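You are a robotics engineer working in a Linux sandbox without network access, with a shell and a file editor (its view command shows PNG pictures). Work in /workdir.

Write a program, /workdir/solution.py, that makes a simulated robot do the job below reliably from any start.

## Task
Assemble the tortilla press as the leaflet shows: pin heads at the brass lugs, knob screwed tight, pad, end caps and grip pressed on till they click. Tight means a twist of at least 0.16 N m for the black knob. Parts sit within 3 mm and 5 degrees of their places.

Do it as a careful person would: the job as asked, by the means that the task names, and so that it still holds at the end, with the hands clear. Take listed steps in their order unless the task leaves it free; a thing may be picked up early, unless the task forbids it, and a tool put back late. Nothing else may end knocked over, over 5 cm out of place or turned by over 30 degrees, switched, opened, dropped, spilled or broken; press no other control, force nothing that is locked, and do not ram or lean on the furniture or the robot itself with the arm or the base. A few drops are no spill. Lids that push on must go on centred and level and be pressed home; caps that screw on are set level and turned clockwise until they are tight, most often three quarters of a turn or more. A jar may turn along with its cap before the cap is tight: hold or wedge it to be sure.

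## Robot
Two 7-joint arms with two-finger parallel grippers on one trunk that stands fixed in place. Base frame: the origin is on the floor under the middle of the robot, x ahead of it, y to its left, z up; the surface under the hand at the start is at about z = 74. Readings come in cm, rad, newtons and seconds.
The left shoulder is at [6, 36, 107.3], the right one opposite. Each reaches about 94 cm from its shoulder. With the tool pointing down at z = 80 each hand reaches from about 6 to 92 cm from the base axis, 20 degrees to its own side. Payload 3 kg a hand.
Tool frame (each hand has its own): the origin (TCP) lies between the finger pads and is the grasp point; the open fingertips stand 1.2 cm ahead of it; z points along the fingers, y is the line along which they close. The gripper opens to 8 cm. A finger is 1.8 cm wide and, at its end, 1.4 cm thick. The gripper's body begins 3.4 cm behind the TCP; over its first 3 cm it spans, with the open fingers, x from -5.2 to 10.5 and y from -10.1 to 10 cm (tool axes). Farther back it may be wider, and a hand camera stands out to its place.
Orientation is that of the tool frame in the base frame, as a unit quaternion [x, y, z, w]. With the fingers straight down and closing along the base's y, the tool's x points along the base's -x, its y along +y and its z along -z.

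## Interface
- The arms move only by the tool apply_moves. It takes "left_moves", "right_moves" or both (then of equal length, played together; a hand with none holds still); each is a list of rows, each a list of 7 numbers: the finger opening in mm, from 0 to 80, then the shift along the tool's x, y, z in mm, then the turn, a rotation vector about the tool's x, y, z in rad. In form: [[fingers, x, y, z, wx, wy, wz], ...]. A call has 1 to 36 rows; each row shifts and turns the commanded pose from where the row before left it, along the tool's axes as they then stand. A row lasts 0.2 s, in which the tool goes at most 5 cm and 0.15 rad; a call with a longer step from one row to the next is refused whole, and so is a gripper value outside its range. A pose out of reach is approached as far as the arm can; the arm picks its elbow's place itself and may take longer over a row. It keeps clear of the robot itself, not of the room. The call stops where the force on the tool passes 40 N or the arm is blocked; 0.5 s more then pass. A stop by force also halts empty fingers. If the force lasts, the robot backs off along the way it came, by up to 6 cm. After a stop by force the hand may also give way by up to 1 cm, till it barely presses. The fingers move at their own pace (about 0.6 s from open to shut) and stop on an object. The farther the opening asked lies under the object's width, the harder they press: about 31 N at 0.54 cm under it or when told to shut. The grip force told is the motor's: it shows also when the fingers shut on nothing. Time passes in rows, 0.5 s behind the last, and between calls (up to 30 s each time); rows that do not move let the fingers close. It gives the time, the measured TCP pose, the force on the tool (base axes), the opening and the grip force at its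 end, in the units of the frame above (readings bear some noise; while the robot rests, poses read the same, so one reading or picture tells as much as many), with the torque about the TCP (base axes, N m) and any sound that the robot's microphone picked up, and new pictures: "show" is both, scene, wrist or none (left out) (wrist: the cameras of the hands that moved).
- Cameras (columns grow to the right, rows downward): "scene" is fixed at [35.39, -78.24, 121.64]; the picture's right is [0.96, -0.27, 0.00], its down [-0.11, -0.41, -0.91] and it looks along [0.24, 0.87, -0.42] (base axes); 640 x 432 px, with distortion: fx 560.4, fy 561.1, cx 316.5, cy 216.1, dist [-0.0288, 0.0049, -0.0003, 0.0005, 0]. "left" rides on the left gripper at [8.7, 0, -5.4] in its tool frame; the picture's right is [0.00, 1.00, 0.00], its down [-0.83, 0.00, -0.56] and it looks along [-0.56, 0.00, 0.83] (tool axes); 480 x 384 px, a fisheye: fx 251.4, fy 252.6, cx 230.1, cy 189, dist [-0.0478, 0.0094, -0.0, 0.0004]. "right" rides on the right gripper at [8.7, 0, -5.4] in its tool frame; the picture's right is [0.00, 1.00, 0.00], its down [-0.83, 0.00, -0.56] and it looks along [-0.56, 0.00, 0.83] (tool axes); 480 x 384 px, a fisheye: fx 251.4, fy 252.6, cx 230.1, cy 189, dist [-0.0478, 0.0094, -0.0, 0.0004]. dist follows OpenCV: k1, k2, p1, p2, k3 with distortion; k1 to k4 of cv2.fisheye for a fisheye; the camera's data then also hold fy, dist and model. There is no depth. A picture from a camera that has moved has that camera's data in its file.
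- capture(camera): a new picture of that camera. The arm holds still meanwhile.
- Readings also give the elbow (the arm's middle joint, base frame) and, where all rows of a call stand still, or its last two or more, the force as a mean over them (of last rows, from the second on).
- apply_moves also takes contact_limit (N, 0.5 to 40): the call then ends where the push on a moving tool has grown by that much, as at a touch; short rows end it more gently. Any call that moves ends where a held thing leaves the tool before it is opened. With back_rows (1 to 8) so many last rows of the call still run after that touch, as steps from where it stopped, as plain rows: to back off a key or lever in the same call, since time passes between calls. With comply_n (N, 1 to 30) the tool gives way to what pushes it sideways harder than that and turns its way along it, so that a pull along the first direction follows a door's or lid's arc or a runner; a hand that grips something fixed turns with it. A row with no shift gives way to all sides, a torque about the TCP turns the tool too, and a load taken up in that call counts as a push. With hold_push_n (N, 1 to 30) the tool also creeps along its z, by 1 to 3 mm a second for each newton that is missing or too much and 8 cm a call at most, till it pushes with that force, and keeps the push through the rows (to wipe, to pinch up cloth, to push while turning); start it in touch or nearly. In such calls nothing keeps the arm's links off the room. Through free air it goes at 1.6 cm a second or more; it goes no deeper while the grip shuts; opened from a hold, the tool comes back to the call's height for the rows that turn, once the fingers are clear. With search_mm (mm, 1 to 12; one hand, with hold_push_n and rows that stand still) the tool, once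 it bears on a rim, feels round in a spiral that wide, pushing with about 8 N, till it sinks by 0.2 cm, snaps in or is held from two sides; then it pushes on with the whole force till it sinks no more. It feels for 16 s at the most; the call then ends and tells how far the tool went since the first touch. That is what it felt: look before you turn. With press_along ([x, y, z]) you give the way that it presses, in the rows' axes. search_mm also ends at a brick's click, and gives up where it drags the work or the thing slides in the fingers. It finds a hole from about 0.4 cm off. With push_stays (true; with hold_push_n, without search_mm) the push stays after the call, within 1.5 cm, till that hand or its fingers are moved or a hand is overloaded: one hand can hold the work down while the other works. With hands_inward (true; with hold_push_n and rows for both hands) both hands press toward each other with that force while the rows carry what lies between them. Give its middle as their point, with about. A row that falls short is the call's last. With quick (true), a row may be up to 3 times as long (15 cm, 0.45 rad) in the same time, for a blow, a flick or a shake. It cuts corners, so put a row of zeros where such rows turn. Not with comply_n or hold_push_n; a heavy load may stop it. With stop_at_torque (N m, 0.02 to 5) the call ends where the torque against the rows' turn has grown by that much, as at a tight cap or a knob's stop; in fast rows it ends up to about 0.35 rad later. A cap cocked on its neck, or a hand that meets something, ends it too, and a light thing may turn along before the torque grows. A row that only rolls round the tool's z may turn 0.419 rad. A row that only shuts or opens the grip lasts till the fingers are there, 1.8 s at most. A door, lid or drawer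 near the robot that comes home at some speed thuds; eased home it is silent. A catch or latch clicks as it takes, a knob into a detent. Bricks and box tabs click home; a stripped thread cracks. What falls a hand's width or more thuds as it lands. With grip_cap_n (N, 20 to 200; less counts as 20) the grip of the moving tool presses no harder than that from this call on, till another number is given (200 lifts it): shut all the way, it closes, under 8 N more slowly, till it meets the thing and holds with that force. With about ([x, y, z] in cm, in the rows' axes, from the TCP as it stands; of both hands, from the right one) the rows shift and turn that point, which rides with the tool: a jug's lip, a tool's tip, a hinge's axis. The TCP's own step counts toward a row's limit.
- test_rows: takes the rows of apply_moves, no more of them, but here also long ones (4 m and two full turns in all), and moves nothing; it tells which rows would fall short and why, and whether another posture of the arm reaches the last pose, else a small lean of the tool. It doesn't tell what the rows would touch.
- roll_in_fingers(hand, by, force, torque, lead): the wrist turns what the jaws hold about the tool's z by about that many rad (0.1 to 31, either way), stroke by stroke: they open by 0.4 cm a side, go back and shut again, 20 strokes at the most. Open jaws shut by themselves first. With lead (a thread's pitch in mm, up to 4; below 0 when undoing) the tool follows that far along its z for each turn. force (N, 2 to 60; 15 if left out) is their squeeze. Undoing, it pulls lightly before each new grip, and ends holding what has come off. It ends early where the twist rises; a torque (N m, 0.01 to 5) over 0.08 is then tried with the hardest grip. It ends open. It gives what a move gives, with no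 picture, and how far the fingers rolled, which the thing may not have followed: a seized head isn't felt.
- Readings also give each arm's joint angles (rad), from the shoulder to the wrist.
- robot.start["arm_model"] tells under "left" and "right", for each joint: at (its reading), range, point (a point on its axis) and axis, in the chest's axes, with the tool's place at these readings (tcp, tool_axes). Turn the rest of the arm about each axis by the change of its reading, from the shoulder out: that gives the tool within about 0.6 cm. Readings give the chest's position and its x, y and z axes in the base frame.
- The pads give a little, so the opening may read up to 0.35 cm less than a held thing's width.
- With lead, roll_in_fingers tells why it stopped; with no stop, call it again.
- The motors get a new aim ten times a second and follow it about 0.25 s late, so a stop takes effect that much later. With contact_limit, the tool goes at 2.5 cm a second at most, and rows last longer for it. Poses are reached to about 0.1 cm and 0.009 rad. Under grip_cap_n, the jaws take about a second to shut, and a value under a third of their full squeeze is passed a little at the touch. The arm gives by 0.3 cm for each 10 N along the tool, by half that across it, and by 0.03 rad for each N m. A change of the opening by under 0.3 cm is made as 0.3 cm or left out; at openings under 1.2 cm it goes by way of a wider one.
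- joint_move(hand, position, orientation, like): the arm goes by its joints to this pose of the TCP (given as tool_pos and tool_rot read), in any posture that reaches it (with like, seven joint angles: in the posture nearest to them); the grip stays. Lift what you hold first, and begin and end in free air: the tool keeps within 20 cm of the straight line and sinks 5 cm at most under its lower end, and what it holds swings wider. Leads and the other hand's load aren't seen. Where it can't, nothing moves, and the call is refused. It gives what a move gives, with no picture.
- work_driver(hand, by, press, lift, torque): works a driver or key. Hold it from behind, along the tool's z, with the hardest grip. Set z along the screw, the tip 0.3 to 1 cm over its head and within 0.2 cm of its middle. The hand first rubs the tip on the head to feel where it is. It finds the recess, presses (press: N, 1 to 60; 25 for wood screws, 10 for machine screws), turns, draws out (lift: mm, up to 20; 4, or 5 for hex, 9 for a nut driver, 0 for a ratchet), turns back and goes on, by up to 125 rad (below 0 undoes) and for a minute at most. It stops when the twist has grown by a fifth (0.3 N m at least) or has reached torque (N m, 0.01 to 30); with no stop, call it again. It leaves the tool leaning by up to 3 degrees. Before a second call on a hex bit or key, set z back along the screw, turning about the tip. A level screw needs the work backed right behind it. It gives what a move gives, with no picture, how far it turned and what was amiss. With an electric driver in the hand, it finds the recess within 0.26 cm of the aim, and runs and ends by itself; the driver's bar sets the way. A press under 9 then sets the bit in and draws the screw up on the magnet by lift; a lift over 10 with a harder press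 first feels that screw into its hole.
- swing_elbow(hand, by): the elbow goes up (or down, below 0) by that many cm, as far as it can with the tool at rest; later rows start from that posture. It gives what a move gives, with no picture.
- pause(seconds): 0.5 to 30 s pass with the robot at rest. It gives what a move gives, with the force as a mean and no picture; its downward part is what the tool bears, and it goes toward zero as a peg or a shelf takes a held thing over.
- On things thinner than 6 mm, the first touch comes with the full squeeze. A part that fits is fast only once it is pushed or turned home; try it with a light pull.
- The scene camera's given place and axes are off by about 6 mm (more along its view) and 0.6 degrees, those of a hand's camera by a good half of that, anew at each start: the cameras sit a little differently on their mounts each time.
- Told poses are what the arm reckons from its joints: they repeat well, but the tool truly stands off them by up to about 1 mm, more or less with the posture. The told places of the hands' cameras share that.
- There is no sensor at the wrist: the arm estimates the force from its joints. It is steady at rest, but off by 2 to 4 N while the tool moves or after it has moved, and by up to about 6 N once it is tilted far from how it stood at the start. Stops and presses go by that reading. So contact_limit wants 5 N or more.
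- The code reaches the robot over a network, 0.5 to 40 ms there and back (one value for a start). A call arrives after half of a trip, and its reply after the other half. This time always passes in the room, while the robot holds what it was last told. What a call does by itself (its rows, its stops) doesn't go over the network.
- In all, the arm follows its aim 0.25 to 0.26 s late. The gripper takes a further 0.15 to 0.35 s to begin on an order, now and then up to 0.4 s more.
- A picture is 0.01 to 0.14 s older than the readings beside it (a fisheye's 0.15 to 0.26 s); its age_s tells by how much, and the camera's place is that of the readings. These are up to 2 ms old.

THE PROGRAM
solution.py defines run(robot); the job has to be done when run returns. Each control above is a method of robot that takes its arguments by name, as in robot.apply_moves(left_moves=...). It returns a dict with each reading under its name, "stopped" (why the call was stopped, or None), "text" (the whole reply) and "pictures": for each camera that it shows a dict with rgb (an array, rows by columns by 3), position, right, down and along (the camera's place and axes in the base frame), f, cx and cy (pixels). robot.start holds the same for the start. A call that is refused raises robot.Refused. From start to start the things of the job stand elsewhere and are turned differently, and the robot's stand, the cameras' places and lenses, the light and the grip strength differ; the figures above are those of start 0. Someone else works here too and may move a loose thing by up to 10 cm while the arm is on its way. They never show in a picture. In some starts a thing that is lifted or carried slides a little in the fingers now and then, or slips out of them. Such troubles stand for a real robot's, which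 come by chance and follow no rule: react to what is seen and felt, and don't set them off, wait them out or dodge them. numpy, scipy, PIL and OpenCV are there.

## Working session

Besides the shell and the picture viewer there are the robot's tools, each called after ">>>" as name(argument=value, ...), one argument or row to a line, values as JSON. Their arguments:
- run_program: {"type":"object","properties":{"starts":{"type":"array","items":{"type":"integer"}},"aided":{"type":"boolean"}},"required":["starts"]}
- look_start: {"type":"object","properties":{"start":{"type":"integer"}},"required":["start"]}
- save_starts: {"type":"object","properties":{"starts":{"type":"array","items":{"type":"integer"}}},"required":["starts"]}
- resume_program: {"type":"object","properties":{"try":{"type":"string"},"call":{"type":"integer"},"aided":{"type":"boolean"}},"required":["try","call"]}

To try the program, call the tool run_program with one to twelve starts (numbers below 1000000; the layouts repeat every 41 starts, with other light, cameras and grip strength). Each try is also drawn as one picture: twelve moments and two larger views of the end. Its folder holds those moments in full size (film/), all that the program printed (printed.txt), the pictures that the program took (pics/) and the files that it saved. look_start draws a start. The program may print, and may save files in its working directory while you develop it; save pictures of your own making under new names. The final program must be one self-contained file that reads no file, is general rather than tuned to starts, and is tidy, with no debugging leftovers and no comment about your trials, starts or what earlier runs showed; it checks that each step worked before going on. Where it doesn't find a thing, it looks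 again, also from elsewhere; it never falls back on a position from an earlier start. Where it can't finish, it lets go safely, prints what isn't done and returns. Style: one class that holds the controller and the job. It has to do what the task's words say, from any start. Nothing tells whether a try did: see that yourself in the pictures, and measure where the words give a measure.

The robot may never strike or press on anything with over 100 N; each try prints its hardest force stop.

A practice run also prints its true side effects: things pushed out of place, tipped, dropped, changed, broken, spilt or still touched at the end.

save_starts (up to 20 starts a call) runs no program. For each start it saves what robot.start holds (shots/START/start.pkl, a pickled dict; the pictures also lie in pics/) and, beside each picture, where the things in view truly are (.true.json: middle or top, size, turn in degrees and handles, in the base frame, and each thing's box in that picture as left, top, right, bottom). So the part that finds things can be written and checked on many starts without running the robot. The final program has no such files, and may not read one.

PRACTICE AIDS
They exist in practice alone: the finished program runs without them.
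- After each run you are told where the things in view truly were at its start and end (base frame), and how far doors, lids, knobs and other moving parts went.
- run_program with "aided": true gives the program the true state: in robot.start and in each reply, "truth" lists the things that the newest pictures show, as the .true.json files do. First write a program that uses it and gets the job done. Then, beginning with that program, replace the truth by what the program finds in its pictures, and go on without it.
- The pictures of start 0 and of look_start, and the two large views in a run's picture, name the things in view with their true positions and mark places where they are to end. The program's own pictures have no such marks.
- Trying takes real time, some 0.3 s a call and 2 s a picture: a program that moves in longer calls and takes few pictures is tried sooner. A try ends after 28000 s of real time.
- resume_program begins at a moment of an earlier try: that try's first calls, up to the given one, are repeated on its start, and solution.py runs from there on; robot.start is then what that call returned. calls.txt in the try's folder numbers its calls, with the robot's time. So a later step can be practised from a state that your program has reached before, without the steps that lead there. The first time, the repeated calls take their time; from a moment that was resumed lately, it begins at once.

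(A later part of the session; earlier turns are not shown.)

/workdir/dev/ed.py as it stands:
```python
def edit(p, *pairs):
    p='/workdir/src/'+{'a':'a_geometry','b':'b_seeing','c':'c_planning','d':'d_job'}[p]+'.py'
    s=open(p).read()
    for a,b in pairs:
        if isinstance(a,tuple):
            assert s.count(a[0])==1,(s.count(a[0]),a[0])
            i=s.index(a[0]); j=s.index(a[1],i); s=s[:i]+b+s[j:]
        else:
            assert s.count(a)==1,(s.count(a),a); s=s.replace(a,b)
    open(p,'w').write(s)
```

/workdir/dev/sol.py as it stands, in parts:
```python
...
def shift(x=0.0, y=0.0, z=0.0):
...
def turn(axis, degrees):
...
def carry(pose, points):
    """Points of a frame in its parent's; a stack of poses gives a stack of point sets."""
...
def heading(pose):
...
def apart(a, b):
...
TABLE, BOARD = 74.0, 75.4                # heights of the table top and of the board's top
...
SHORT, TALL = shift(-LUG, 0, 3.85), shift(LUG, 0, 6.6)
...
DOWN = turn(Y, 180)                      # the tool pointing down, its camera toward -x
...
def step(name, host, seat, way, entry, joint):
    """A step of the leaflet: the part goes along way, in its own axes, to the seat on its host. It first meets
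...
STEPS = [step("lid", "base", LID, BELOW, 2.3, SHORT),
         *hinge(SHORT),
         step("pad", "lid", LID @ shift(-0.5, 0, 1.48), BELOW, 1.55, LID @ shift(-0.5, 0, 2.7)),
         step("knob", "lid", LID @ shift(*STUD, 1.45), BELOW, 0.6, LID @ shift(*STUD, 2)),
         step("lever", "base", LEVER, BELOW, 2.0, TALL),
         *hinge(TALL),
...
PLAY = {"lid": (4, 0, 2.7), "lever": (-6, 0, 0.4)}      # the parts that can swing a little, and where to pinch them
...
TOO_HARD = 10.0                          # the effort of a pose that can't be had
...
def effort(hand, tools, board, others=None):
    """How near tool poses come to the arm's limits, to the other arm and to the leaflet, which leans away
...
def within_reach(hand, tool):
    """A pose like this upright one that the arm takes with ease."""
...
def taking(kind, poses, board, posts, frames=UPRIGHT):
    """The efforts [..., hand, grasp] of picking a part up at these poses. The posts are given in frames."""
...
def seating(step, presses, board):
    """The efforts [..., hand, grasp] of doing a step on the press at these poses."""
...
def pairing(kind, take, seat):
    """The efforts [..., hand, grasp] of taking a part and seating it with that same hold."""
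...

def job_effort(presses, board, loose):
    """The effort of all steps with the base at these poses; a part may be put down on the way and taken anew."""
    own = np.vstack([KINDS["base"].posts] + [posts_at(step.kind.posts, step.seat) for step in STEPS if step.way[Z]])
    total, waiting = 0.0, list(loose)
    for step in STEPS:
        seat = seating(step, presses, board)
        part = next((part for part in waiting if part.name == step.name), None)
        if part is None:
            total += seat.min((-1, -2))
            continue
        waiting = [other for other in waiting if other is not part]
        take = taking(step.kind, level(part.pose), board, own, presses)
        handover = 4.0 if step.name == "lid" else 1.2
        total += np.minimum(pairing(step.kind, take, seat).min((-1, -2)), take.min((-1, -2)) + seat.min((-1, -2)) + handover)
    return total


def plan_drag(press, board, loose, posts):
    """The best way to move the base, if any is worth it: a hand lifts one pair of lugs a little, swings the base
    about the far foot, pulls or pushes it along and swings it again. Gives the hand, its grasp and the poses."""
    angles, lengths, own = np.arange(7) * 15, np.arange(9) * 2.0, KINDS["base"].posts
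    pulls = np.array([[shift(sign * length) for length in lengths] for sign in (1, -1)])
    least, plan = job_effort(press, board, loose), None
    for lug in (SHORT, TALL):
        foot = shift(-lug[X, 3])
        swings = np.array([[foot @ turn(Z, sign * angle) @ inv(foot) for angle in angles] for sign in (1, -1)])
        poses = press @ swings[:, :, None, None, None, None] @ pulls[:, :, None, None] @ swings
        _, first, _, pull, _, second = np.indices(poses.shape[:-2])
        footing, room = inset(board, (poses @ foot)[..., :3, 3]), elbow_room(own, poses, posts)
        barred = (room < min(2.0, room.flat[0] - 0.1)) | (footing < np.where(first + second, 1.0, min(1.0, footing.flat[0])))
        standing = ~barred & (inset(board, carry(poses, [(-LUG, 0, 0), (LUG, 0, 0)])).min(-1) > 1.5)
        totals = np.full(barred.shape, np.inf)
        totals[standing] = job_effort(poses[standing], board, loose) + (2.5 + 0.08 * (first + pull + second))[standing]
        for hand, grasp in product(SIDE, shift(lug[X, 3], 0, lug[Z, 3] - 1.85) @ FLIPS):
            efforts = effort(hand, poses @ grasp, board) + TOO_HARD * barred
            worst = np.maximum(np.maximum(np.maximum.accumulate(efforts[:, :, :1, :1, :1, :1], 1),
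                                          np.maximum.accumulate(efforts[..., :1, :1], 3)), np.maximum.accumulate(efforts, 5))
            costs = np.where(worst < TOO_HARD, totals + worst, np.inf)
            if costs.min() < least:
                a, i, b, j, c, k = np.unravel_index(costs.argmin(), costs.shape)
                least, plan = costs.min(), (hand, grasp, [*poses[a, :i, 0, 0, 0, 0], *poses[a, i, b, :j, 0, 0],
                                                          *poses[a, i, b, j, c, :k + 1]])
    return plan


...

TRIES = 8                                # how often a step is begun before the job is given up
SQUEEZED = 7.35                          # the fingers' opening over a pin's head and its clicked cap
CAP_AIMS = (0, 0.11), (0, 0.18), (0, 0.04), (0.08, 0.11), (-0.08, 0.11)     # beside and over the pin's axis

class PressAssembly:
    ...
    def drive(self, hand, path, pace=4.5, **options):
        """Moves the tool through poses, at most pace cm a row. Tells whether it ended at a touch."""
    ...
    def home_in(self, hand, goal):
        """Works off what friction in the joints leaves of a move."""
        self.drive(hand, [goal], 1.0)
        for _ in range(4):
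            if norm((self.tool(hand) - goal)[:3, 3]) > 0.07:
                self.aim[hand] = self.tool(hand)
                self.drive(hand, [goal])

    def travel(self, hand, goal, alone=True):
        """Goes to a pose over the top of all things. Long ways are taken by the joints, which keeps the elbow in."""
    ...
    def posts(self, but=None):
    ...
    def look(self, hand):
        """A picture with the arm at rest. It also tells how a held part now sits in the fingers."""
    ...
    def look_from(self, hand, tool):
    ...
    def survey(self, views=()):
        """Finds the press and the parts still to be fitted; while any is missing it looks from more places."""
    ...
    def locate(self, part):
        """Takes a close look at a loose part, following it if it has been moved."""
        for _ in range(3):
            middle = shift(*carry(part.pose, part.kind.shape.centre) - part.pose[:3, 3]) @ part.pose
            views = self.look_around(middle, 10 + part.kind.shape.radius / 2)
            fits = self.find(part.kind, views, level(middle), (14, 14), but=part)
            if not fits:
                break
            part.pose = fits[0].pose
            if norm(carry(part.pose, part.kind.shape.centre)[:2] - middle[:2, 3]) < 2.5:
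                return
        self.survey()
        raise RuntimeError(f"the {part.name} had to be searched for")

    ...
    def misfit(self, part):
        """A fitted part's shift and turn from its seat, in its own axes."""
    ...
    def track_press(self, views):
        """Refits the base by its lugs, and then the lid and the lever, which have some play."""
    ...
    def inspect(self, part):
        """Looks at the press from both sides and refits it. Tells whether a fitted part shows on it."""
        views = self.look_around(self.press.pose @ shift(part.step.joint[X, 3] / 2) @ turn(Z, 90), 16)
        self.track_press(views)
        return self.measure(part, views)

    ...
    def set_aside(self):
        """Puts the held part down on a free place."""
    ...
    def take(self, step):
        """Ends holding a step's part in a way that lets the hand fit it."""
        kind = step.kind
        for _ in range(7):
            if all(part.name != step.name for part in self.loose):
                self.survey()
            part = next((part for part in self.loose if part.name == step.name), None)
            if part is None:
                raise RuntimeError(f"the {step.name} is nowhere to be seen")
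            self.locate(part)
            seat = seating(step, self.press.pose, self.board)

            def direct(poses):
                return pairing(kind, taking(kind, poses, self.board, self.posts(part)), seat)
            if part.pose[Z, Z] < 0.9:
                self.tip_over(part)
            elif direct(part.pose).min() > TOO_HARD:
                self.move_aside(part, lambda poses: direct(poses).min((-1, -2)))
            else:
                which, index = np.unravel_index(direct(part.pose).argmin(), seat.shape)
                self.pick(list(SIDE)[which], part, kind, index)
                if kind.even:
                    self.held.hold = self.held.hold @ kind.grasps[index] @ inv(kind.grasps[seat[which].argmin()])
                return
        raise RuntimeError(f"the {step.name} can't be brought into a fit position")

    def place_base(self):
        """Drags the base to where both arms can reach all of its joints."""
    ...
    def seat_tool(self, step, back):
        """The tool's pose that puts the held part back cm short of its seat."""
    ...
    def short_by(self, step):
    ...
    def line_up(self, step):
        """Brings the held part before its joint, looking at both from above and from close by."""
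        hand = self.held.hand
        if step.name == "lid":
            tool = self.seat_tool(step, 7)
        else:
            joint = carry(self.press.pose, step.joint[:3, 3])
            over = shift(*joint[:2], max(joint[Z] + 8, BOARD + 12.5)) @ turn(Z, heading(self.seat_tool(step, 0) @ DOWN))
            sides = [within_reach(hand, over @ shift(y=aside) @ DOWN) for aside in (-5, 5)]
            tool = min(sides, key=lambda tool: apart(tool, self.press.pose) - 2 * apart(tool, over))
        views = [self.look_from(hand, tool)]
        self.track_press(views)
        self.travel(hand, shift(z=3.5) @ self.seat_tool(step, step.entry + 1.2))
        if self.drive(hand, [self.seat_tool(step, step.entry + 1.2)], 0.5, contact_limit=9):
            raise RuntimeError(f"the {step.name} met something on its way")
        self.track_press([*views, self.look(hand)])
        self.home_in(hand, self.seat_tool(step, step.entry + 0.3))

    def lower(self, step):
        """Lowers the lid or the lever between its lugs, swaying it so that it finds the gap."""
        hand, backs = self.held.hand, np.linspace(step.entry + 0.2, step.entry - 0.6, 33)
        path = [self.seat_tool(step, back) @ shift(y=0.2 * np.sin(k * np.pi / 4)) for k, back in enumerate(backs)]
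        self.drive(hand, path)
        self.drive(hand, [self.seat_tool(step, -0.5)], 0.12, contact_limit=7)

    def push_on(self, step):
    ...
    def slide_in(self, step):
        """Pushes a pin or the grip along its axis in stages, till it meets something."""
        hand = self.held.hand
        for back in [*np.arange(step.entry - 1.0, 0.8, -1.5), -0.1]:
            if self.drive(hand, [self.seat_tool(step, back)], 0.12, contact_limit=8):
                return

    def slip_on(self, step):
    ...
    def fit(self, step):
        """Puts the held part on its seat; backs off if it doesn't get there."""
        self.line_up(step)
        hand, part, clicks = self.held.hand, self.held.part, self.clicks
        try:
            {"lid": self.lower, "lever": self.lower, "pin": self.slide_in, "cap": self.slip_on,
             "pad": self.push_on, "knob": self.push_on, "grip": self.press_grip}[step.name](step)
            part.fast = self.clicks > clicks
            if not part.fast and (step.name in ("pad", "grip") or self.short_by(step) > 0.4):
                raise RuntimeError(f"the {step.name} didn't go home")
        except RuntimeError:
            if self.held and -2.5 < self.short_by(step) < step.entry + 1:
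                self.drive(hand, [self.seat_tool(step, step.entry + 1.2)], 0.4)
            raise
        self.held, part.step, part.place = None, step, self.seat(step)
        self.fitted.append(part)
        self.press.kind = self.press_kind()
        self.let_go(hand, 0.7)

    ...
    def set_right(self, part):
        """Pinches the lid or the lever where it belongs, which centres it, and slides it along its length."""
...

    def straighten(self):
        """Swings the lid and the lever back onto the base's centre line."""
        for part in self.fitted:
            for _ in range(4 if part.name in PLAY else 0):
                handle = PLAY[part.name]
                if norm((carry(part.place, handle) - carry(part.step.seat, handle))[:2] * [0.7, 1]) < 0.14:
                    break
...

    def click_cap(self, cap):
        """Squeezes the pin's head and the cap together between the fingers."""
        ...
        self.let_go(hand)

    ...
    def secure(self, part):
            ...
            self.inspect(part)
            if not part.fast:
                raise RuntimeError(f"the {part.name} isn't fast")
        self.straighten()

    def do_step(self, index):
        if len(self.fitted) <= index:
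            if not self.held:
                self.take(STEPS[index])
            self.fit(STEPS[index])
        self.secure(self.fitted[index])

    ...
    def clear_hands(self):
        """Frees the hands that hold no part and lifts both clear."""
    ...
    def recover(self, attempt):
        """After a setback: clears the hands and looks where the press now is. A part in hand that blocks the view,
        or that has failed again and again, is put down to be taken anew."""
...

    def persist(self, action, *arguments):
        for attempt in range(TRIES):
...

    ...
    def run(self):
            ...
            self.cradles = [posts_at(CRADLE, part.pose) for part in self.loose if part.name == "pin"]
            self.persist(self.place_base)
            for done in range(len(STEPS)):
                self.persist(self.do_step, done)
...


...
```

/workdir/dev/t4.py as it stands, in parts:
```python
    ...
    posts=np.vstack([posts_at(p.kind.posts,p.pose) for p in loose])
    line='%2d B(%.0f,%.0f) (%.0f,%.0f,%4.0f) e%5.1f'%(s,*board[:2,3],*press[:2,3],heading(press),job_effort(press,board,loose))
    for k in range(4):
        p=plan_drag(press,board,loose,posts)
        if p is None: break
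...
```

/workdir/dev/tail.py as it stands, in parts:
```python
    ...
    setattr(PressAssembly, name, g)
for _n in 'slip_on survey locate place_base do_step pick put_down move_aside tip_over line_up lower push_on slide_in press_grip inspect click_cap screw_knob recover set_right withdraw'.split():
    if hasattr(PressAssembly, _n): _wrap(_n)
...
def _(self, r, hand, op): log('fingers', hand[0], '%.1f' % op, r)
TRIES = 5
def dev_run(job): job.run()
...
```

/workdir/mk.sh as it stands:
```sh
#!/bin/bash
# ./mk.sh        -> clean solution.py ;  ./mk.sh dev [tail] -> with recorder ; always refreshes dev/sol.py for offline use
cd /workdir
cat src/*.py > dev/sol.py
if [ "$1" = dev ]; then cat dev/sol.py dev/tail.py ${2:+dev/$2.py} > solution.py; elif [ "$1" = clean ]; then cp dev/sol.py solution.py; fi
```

```bash
cd /workdir; for s in 0 1 3 5 12 20 22 38 14 27 33; do echo -n "$s: "; grep -A45 "> screw_knob" runs/032_start$s/log.txt | grep "roll_\|measure knob" | sed -e 's/.*roll_.*fingers rolled/R/' -e 's/.*roll_.*op [0-9.]*/R/' -e 's/.*measure knob.*share/M/' -e 's/dyaw.*//' | cut -c1-100 | tr '\n' ' ' | sed 's/  */ /g' | cut -c1-420; echo; done; grep -h "roll_" runs/032_start3/log.txt | cut -c1-330; for s in 0 1 3 5 22 38 14 27; do echo -n "$s: "; ./lg 032_$s | awk '/press_grip/{p=1} p' | grep "cl40\|measure grip\|measure lever\|set_right" | sed -e 's/.*cl40.*F/F/' -e 's/op 2\.[0-9]*//' -e 's/\[.v[0-9]*., .v[0-9]*.\]//' -e 's/err.*//' | tr '\n' ' ' | sed 's/  */ /g'; echo; done
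```

```text
0: M 0.66 misfit [ 0.04 0.03 0.01 -0.24 0.44 0. ] err [0. 0.06 0.04] R: 9.006 strokes: 4 R: 9.006 strokes: 4 R: 9.006 strokes: 4 R: 9.006 strokes: 4 R: 1.536 strokes: 3 stopped: the twist at the wrist rose to the torque asked for M 0.55 misfit [ 0.03 0.02 -0.43 -0.15 0.19 0. ] err [ 0.04 -0.02 0.17] 

1: M 0.62 misfit [ 0.01 -0. 0.02 -0.07 0.27 -0. ] err [ 0.04 -0. -0.03] R: 9.006 strokes: 4 R: 9.006 strokes: 4 R: 9.006 strokes: 4 R: 9.006 strokes: 4 R: 1.518 strokes: 3 stopped: the twist at the wrist rose to the torque asked for M 0.61 misfit [-0. 0. -0.45 -0.13 0.25 0. ] err [-0.02 0.03 0.15] 

3: M 0.65 misfit [-0.02 -0. 0.04 0.19 -0.19 0.01] err [-0. 0. -0.03] R: 9.006 strokes: 4 R: 9.006 strokes: 4 R: 9.006 strokes: 4 R: 9.006 strokes: 4 R: 1.466 strokes: 3 stopped: the twist at the wrist rose to the torque asked for M 0.57 misfit [-0.07 -0.03 -0.36 0.47 -0.66 0.01] err [ 0.04 -0.01 0.11] 

5: M 0.60 misfit [-0.01 -0. 0. 0.05 -0.15 -0.02] err [ 0.04 -0.1 -0.03] R: 9.006 strokes: 4 R: 9.006 strokes: 4 R: 9.006 strokes: 4 R: 9.006 strokes: 4 R: 1.518 strokes: 3 stopped: the twist at the wrist rose to the torque asked for M 0.57 misfit [-0.02 0.01 -0.42 0.04 -0.15 -0.01] err [0.09 0. 0.14] 

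12: M 0.65 misfit [ 0.04 0.03 0.11 -0.22 0.31 -0.01] err [-0.04 0.04 0.1 ] R: 9.006 strokes: 4 R: 9.006 strokes: 4 R: 9.006 strokes: 4 R: 9.006 strokes: 4 R: 1.518 strokes: 3 stopped: the twist at the wrist rose to the torque asked for M 0.67 misfit [ 0.03 0.05 -0.59 0.06 -0.09 0. ] err [-0.04 0.14 -0.01] 

20: M 0.57 misfit [-0.01 0.03 0.12 -0.21 -0.04 0.02] err [-0.05 0.02 0.07] R: 9.006 strokes: 4 R: 9.006 strokes: 4 R: 9.006 strokes: 4 R: 9.006 strokes: 4 R: 1.518 strokes: 3 stopped: the twist at the wrist rose to the torque asked for M 0.61 misfit [-0.1 0.07 -0.69 0.09 0.08 0.01] err [ 0.05 0.03 -0.17] 

22: M 0.61 misfit [-0.06 0.01 0. -0.07 -0.56 0.01] err [-0.15 -0.13 -0.05] R: 9.006 strokes: 4 R: 9.006 strokes: 4 R: 9.006 strokes: 4 R: 9.006 strokes: 4 R: 2.007 strokes: 3 stopped: the twist at the wrist rose to the torque asked for M 0.54 misfit [-0.04 -0.01 -0.5 0.01 -0.48 0. ] err [0.04 0.03 0.1 ] 

38: M 0.61 misfit [-0.01 -0.01 -0.01 -0.02 -0.01 -0. ] err [-0.05 -0. -0.01] R: 9.006 strokes: 4 R: 9.006 strokes: 4 R: 9.006 strokes: 4 R: 9.006 strokes: 4 R: 1.536 strokes: 3 stopped: the twist at the wrist rose to the torque asked for M 0.55 misfit [-0.01 0. -0.52 -0.12 0.02 -0. ] err [ 0.05 -0.02 0.01] 

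14: M 0.62 misfit [-0.04 0.02 0.05 -0.35 -0.2 0. ] err [0.05 0.08 0.07] R: 9.006 strokes: 4 R: 9.006 strokes: 4 R: 9.006 strokes: 4 R: 9.006 strokes: 4 R: 1.501 strokes: 3 stopped: the twist at the wrist rose to the torque asked for M 0.62 misfit [-0.01 0.03 -0.45 -0.38 0.01 0. ] err [ 0.09 -0.01 0.22] 

27: M 0.58 misfit [ 0.02 0.04 -0.06 -0.51 0.22 0.02] err [ 0.12 0.08 -0.07] R: 9.006 strokes: 4 R: 9.006 strokes: 4 R: 9.006 strokes: 4 R: 9.006 strokes: 4 R: 1.484 strokes: 3 stopped: the twist at the wrist rose to the torque asked for M 0.52 misfit [ 0.03 0.04 -0.39 -0.4 0.37 -0. ] err [0.02 0.06 0.24] 

33: M 0.64 misfit [-0.04 0.04 0.09 -0.3 -0.4 -0.02] err [-0.07 0.1 -0. ] R: 9.006 strokes: 4 R: 9.006 strokes: 4 R: 9.006 strokes: 4 R: 9.006 strokes: 4 R: 1.536 strokes: 3 stopped: the twist at the wrist rose to the torque asked for M 0.67 misfit [-0.05 0.04 -0.67 -0. 0.07 0. ] err [-0.03 0.14 -0.18] 

  .294 r roll_ {'by': 9, 'force': 20, 'torque': 0.25, 'lead': 1} at [ 57.83 -14.1   81.1 ] F [1.9, 1.7, 1.0] op 4.79 fingers rolled: 9.006 strokes: 4
  .296 r roll_ {'by': 9, 'force': 20, 'torque': 0.25, 'lead': 1} at [ 57.76 -14.22  80.99] F [0.6, 0.0, 1.3] op 4.84 fingers rolled: 9.006 strokes: 4
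  .298 r roll_ {'by': 9, 'force': 20, 'torque': 0.25, 'lead': 1} at [ 57.64 -14.42  80.82] F [2.0, 0.6, 1.5] op 4.88 fingers rolled: 9.006 strokes: 4
  .300 r roll_ {'by': 9, 'force': 20, 'torque': 0.25, 'lead': 1} at [ 57.66 -14.36  80.63] F [0.2, 1.2, 1.0] op 4.9 fingers rolled: 9.006 strokes: 4
  .302 r roll_ {'by': 9, 'force': 20, 'torque': 0.25, 'lead': 1} at [ 57.66 -14.1   80.63] F [0.8, 1.5, 1.1] op 4.89 fingers rolled: 1.466 strokes: 3 stopped: the twist at the wrist rose to the torque asked for
0: F [5.9, 6.2, 0.3] F [12.9, 14.0, -0.3] F [14.0, 15.5, 0.5] heard: snap measure lever share 0.82 misfit [ 0.02 -0.02 -0.07 0.32 -0.09 -0.13] measure grip share 0.63 misfit [ 0.01 0.01 0.03 0.05 -0.11 -0.13] 
1: F [4.7, 6.0, -0.6] F [11.9, 13.2, 0.2] F [16.3, 17.3, 2.0] heard: snap measure lever share 0.79 misfit [ 0.1 0.03 -0.05 0.39 -0.02 -0.02] measure grip share 0.64 misfit [ 0.01 -0.02 0.03 0.1 0.07 -0.1 ] 
3: F [-9.1, -1.8, 4.3] F [-19.4, -5.7, 8.0] heard: snap measure lever share 0.88 misfit [ 0.04 0. -0.14 0.47 -0.12 0.08] measure grip share 0.72 misfit [-0.06 0. 0.02 0.17 -0.2 0.16] 
5: F [5.6, 9.9, -0.5] F [11.1, 16.4, -1.2] heard: snap measure lever share 0.82 misfit [ 0.09 -0.02 -0.1 0.06 0.06 0.14] measure grip share 0.71 misfit [-0.03 0.01 0.01 -0. -0.09 0.02] 
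22: F [9.0, 3.7, -0.6] F [17.4, 5.7, -1.2] heard: snap measure lever share 0.62 misfit [-0.08 -0.17 -0.11 -0.3 -0.37 -0.94] measure grip share 0.61 misfit [-1.25 -0.12 -0.23 -0.03 -0.93 0.79] 
38: F [-7.9, -8.5, 0.9] F [-16.5, -14.6, 4.8] heard: snap measure lever share 0.82 misfit [ 0.05 -0.05 -0.09 -0.14 -0.04 0.31] measure grip share 0.66 misfit [ 0.03 0.01 -0.01 0.15 0.04 -0.02] 
14: F [-8.6, -6.6, 3.2] F [-18.6, -12.0, 7.8] heard: snap measure lever share 0.84 misfit [ 0.07 0.07 0. 0.28 -0.14 -0.37] measure grip share 0.68 misfit [-0. -0. 0.02 0.23 0.16 0.15] 
27: F [-11.0, -2.8, -0.5] F [-19.3, -4.1, 1.4] heard: snap measure lever share 0.76 misfit [ 0.04 -0.05 0.04 0.92 -0.01 0.49] measure grip share 0.62 misfit [ 0.12 -0.01 -0.02 -0.14 -0.21 0.3 ] 
```

```bash
cd /workdir; ./py - <<'E'
from ed import *
edit('c',
('def job_effort(presses, board, loose):\n    """The effort of all steps with the base at these poses; a part may be put down on the way and taken anew."""',
 'def job_effort(presses, board, loose, done):\n    """The effort of the steps that aren\'t done, with the base at these poses; a part may be put down on the way\n    and taken anew."""'),
("    for step in STEPS:\n        seat = seating(step, presses","    for step in STEPS[done:]:\n        seat = seating(step, presses"),
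('def plan_drag(press, board, loose, posts):\n    """The best way to move the base, if any is worth it: a hand lifts one pair of lugs a little, swings the base\n    about the far foot, pulls or pushes it along and swings it again. Gives the hand, its grasp and the poses."""',
 'def plan_drag(press, board, loose, posts, done):\n    """The best way to move the base, if any is worth it: a hand lifts a free pair of lugs a little, swings the base\n    about the far foot, pulls or pushes it along and swings it again. Gives the hand, its grasp and the poses.\n    These end early in a long pull, as the lugs creep in the fingers."""'),
("least, plan = job_effort(press, board, loose), None\n    for lug in (SHORT, TALL):","least, plan = job_effort(press, board, loose, done), None\n    for lug in [SHORT] * (done == 0) + [TALL] * (done <= 6):"),
("job_effort(poses[standing], board, loose) +","job_effort(poses[standing], board, loose, done) +"),
(("                least, plan = costs.min(), (hand, grasp, [*poses[a, :i","    return plan"),
"""                path = [*poses[a, :i, 0, 0, 0, 0], *poses[a, i, b, :j, 0, 0], *poses[a, i, b, j, c, :k + 1]]
                least, plan = costs.min(), (hand, grasp, path if j < 4 else path[:i + 4])
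"""))
edit('d',
("TRIES = 8  ","TRIES = 10 "),
("CAP_AIMS =","PIN_AIMS = (0, 0), (2, 0), (-1.5, 0), (4, 0), (1, 1.5), (1, -1.5), (6, 0)       # how far a pin may droop and swerve\nCAP_AIMS ="),
("""        kind = step.kind
        for _ in range(7):""","""        kind = step.kind
        if not self.fitted or seating(step, self.press.pose, self.board).min() > TOO_HARD:
            self.place_base()
        seat = seating(step, self.press.pose, self.board)

        def direct(poses):
            return pairing(kind, taking(kind, poses, self.board, self.posts(part)), seat - seat.min())
        for _ in range(7):"""),
("""            seat = seating(step, self.press.pose, self.board)

            def direct(poses):
                return pairing(kind, taking(kind, poses, self.board, self.posts(part)), seat)
""",""),
("""        for _ in range(4):
            plan = plan_drag(self.press.pose, self.board, self.loose, self.posts(self.press))""","""        for _ in range(7):
            plan = plan_drag(self.press.pose, self.board, self.loose, self.posts(self.press), len(self.fitted))"""),
(("""        if step.name == "lid":
            tool = self.seat_tool(step, 7)""","        self.track_press(views)\n        self.travel(hand, shift(z=3.5)"),
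"""        joint = carry(self.press.pose, step.joint[:3, 3])
        over = shift(*joint[:2], max(joint[Z] + 8, BOARD + 12.5)) @ turn(Z, heading(self.seat_tool(step, 0) @ DOWN)) @ DOWN
        over, aside = (self.seat_tool(step, 7) @ shift(6), 16) if step.name == "lid" else (over, 5)
        tool = min((within_reach(hand, over @ shift(y=side * aside)) for side in (-1, 1)),
                   key=lambda tool: apart(tool, self.press.pose) - 2 * apart(tool, over) + effort(hand, tool, self.board)
                   + tool[X, 3] / 4)
        views = [self.look_from(hand, tool)]
"""),
("""        self.drive(hand, [self.seat_tool(step, -0.5)], 0.12, contact_limit=7)
""","""        for _ in range(3):
            self.drive(hand, [self.seat_tool(step, -0.5)], 0.12, contact_limit=7)
            if not 0.2 < self.short_by(step) < step.entry - 0.8:
                return
"""),
("""        for back in [*np.arange(step.entry - 1.0, 0.8, -1.5), -0.1]:
            if self.drive(hand, [self.seat_tool(step, back)], 0.12, contact_limit=8):
                return
""","""        for back in [*np.arange(self.short_by(step) - 1.3, 0.8, -1.5), -0.1]:
            if self.drive(hand, [self.seat_tool(step, back)], 0.12, contact_limit=6):
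                return

    def thread_pin(self, step):
        \"\"\"Slides a pin through the lugs. Where it catches, the hand backs off and tilts it a little. A last look
        makes sure that it went in and didn't just push the press away.\"\"\"
        hand, head = self.held.hand, self.held.hold @ shift(-1)
        for droop, swerve in PIN_AIMS:
            self.held.hold = head @ turn(Y, droop) @ turn(Z, swerve) @ shift(1)
            self.drive(hand, [self.seat_tool(step, min(self.short_by(step), step.entry) + 0.3)], 0.3)
            self.slide_in(step)
            if self.short_by(step) < 0.4:
                self.track_press([self.look(hand)])
            if self.short_by(step) < 0.4:
                return
"""),
('"pin": self.slide_in,','"pin": self.thread_pin,'),
(('    def straighten(self):','    def click_cap'),'''    def crooked(self, part):
        """Whether the lid or the lever has swung aside, or lies so that its pin would miss it."""
        if part.name not in PLAY:
            return False
        off = carry(part.place, PLAY[part.name]) - carry(part.step.seat, PLAY[part.name])
        return np.hypot(off[X] * (1.15 if part is self.fitted[-1] else 0.6), off[Y]) > 0.14

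    def straighten(self):
        """Brings the lid and the lever back onto the base's centre line."""
        for part in self.fitted:
            for _ in range(4):
                if self.crooked(part):
                    self.set_right(part)
                    self.inspect(part)

'''),
("""            if not part.fast:
                raise RuntimeError(f"the {part.name} isn't fast")""","""            if not part.fast or (part.name == "knob" and self.misfit(part)[Z] > -0.15):
                part.fast = False
                raise RuntimeError(f"the {part.name} isn't fast")"""),
("""            if not self.held:
                self.take(STEPS[index])""","""            if not self.held:
                self.straighten()
                self.take(STEPS[index])"""),
(('        """After a setback: clears','    def persist'),'''        """After a setback: clears the hands and looks where the press now is. A part in hand is put down if it
        blocks the view, if it has failed again and again, or if the press has to be seen to first."""
        self.clear_hands()
        if not self.press:
            return self.survey()
        before = self.press.pose
        if self.held and (self.held.part.name == "lid" or attempt % 3 == 0):
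            self.set_aside()
        self.locate(self.press)
        if self.held and (apart(before, self.press.pose) > 3 or self.crooked(self.fitted[-1])):
            self.set_aside()

'''),
("            self.persist(self.place_base)\n",""))
E
sed -i 's/job_effort(press,board,loose)/job_effort(press,board,loose,0)/g; s/plan_drag(press,board,loose,posts)/plan_drag(press,board,loose,posts,0)/; s/for k in range(4)/for k in range(7)/' dev/t4.py; sed -i "s/'slip_on survey/'thread_pin slip_on survey/; s/^TRIES = 5/TRIES = 7/" dev/tail.py; ./mk.sh lib; ./py dev/t4.py 0 21 > /tmp/l1.txt & ./py dev/t4.py 21 41 > /tmp/l2.txt; wait; cat /tmp/l1.txt /tmp/l2.txt | sed 's/ n[0-9]* ([^)]*)//g; s/  */ /g' | cut -c1-150
```

```text
 0 B(66,5) (71,4,-177) e 69.7 -> rT e42.2 -> lS e 2.7 | L0 L0 L0 L L R1 L0 R0 rel 1s
 1 B(67,7) (74,6, 168) e 48.9 -> lT e30.1 -> lT e18.1 -> lT e 1.6 | L1 L0 L0 L L R0 L0 R0 R0 1s
 2 B(71,10) (59,7, 89) e 29.3 -> lT e 4.7 | L1 R1 R0 L L R0 L0 rel R0 1s
 3 B(61,-6) (63,-6, 1) e 39.8 -> rS e 2.1 | L0 R0 R0 R L R0 R1 R0 R0 0s
 4 B(66,7) (68,7, -1) e 55.5 -> rS e29.9 -> rS e 2.5 | L0 R1 R0 L L R0 R1 R0 R0 1s
 5 B(66,-5) (71,-2,-159) e 43.6 -> rT e41.4 -> rT e17.4 -> rT e 2.8 | L0 R1 R0 R L R0 R1 R0 rel 1s
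 6 B(65,-7) (70,-7, -14) e 43.6 -> rS e28.6 -> rT e 3.2 | L0 R1 R0 L L R0 R1 R0 R0 1s
 7 B(51,-13) (43,-11, 81) e 1.4 | R0 R1 R0 R L R0 R1 R0 R0 1s
 8 B(66,-7) (73,-6, -13) e 55.8 -> rS e17.0 -> rS e14.0 -> rT e 1.1 | L0 R1 R0 L R R0 R1 R0 R0 1s
 9 B(55,8) (57,8, -1) e 40.9 -> rS e 5.1 -> rS e 5.9 -> rS e 1.5 | L1 R1 R0 L L R0 R1 R0 R0 1s
10 B(66,-3) (68,-3, -0) e 41.9 -> rS e16.6 -> rS e 1.9 | L1 R1 R0 R L R0 R1 R0 R0 1s
11 B(57,8) (60,10, 7) e 30.3 -> lT e 2.9 | L0 R1 R0 L L R0 R1 R0 R0 1s
12 B(67,-1) (61,-0, -10) e 5.3 | L0 rel R0 L L R0 rel R0 rel 0s
13 B(61,-4) (55,-5, -20) e 19.9 -> rT e 2.5 | L1 R1 R0 L L R0 R0 R0 R0 1s
14 B(66,5) (68,6, 1) e 55.3 -> rS e29.5 -> rS e18.3 -> rS e 1.4 | L0 R1 R0 L L R0 R1 R0 R0 1s
15 B(70,12) (73,16, -87) e 36.2 -> lT e 3.8 | L0 L0 L0 L L R0 L0 R0 rel 1s
16 B(51,-8) (55,-3, -84) e 18.8 -> rT e 2.8 | L0 R1 R0 R L R0 R1 R0 rel 1s
17 B(66,5) (68,5, -0) e 54.9 -> rS e18.0 -> rS e 6.2 -> rS e 1.1 | L0 R1 R0 L L R0 R1 R0 R0 1s
18 B(57,5) (57,10,-167) e 15.4 -> lS e 0.9 | L1 L0 L0 L L R0 R1 R0 R0 1s
19 B(60,-3) (64,-2, -11) e 40.4 -> lS e 4.1 | L0 rel R0 R L R0 L0 R0 rel 1s
20 B(72,4) (80,1, 178) e106.8 -> lT e74.7 -> lT e59.1 -> lT e19.6 -> lS e 4.2 | L1 R1 R0 L L R0 L0 R0 R0 2s
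21 B(61,-1) (65,2, 180) e 42.2 -> rT e18.0 -> rS e 2.2 | L1 L0 rel L L R0 R1 R0 R0 1s
22 B(65,-4) (74,-6, 168) e 77.7 -> rT e54.6 -> rT e18.7 | L0 L0 BADcap L L R0 R1 rel R0 1s
23 B(61,-2) (63,-2, 1) e 29.0 -> rS e16.7 -> rS e 1.0 | L0 R1 R0 R L R0 R1 R0 R0 1s
24 B(60,9) (66,12, 130) e 41.8 -> lS e 1.2 | L1 R1 R0 L L R0 R1 R0 R0 1s
25 B(65,6) (67,6, -0) e 54.7 -> rS e17.9 -> rS e 6.2 -> rS e 1.1 | L0 R1 R0 L L R0 R1 R0 R0 1s
26 B(62,4) (64,2, 177) e 54.2 -> lS e 2.2 | L0 L0 L0 R L R0 L0 R0 rel 1s
27 B(60,-3) (62,-3, -0) e 28.4 -> rT e15.1 -> rT e 0.7 | L0 L0 R0 R L R0 R1 R0 R0 1s
28 B(62,0) (64,0, -2) e 41.1 -> rS e 3.7 | L0 rel R0 R L R0 R1 R0 R0 0s
29 B(60,1) (56,-0,-168) e 3.8 | L1 L0 L0 R L R0 L0 rel rel 0s
30 B(56,6) (53,7,-176) e 14.1 -> lT e 1.3 | L1 L0 L0 L L R0 L0 R0 R0 1s
31 B(66,-6) (68,-6, -0) e 41.5 -> rS e14.9 -> rS e 1.4 | L0 R1 R0 R L R0 R1 R0 R0 1s
32 B(50,-3) (59,-5, 176) e 62.2 -> lT e16.7 -> lT e 2.1 | L1 R1 L0 L L R0 L0 R0 R0 1s
33 B(67,-5) (73,-1,-110) e 35.1 -> rT e14.9 -> lS e 2.6 | L0 R1 R0 L L R1 R1 R0 rel 1s
34 B(57,12) (54,11, 13) e 27.2 -> lT e 1.5 | L0 L0 R0 L L R0 R1 R0 R0 1s
35 B(67,-9) (69,-9, 1) e 42.9 -> rS e 4.0 | L0 R0 R0 L L R0 R0 R0 rel 1s
36 B(66,4) (58,2, -9) e 19.3 -> lS e 6.2 | L0 L0 R0 L L R0 L0 rel rel 0s
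37 B(56,3) (61,7,-170) e 41.4 -> lS e 2.6 | L0 L0 L0 L L R0 L0 R0 rel 1s
38 B(57,-6) (59,-6, 1) e 41.0 -> rT e 2.1 | L1 R1 R0 R L R0 R1 R0 R0 1s
39 B(67,9) (62,6, -6) e 43.9 -> lT e16.4 -> rS e14.5 -> lT e 1.8 | L1 R1 R0 L L R0 L0 R0 R0 1s
40 B(67,14) (70,15, -88) e 26.6 -> lT e 3.0 | L1 L0 L0 L L R1 R1 R0 rel 1s
```

```bash
cd /workdir; wc -l src/*.py; cat mk.sh
```

```text
  252 src/a_geometry.py
  229 src/b_seeing.py
  191 src/c_planning.py
  701 src/d_job.py
 1373 total
#!/bin/bash
# ./mk.sh        -> clean solution.py ;  ./mk.sh dev [tail] -> with recorder ; always refreshes dev/sol.py for offline use
cd /workdir
cat src/*.py > dev/sol.py
if [ "$1" = dev ]; then cat dev/sol.py dev/tail.py ${2:+dev/$2.py} > solution.py; elif [ "$1" = clean ]; then cp dev/sol.py solution.py; fi
```

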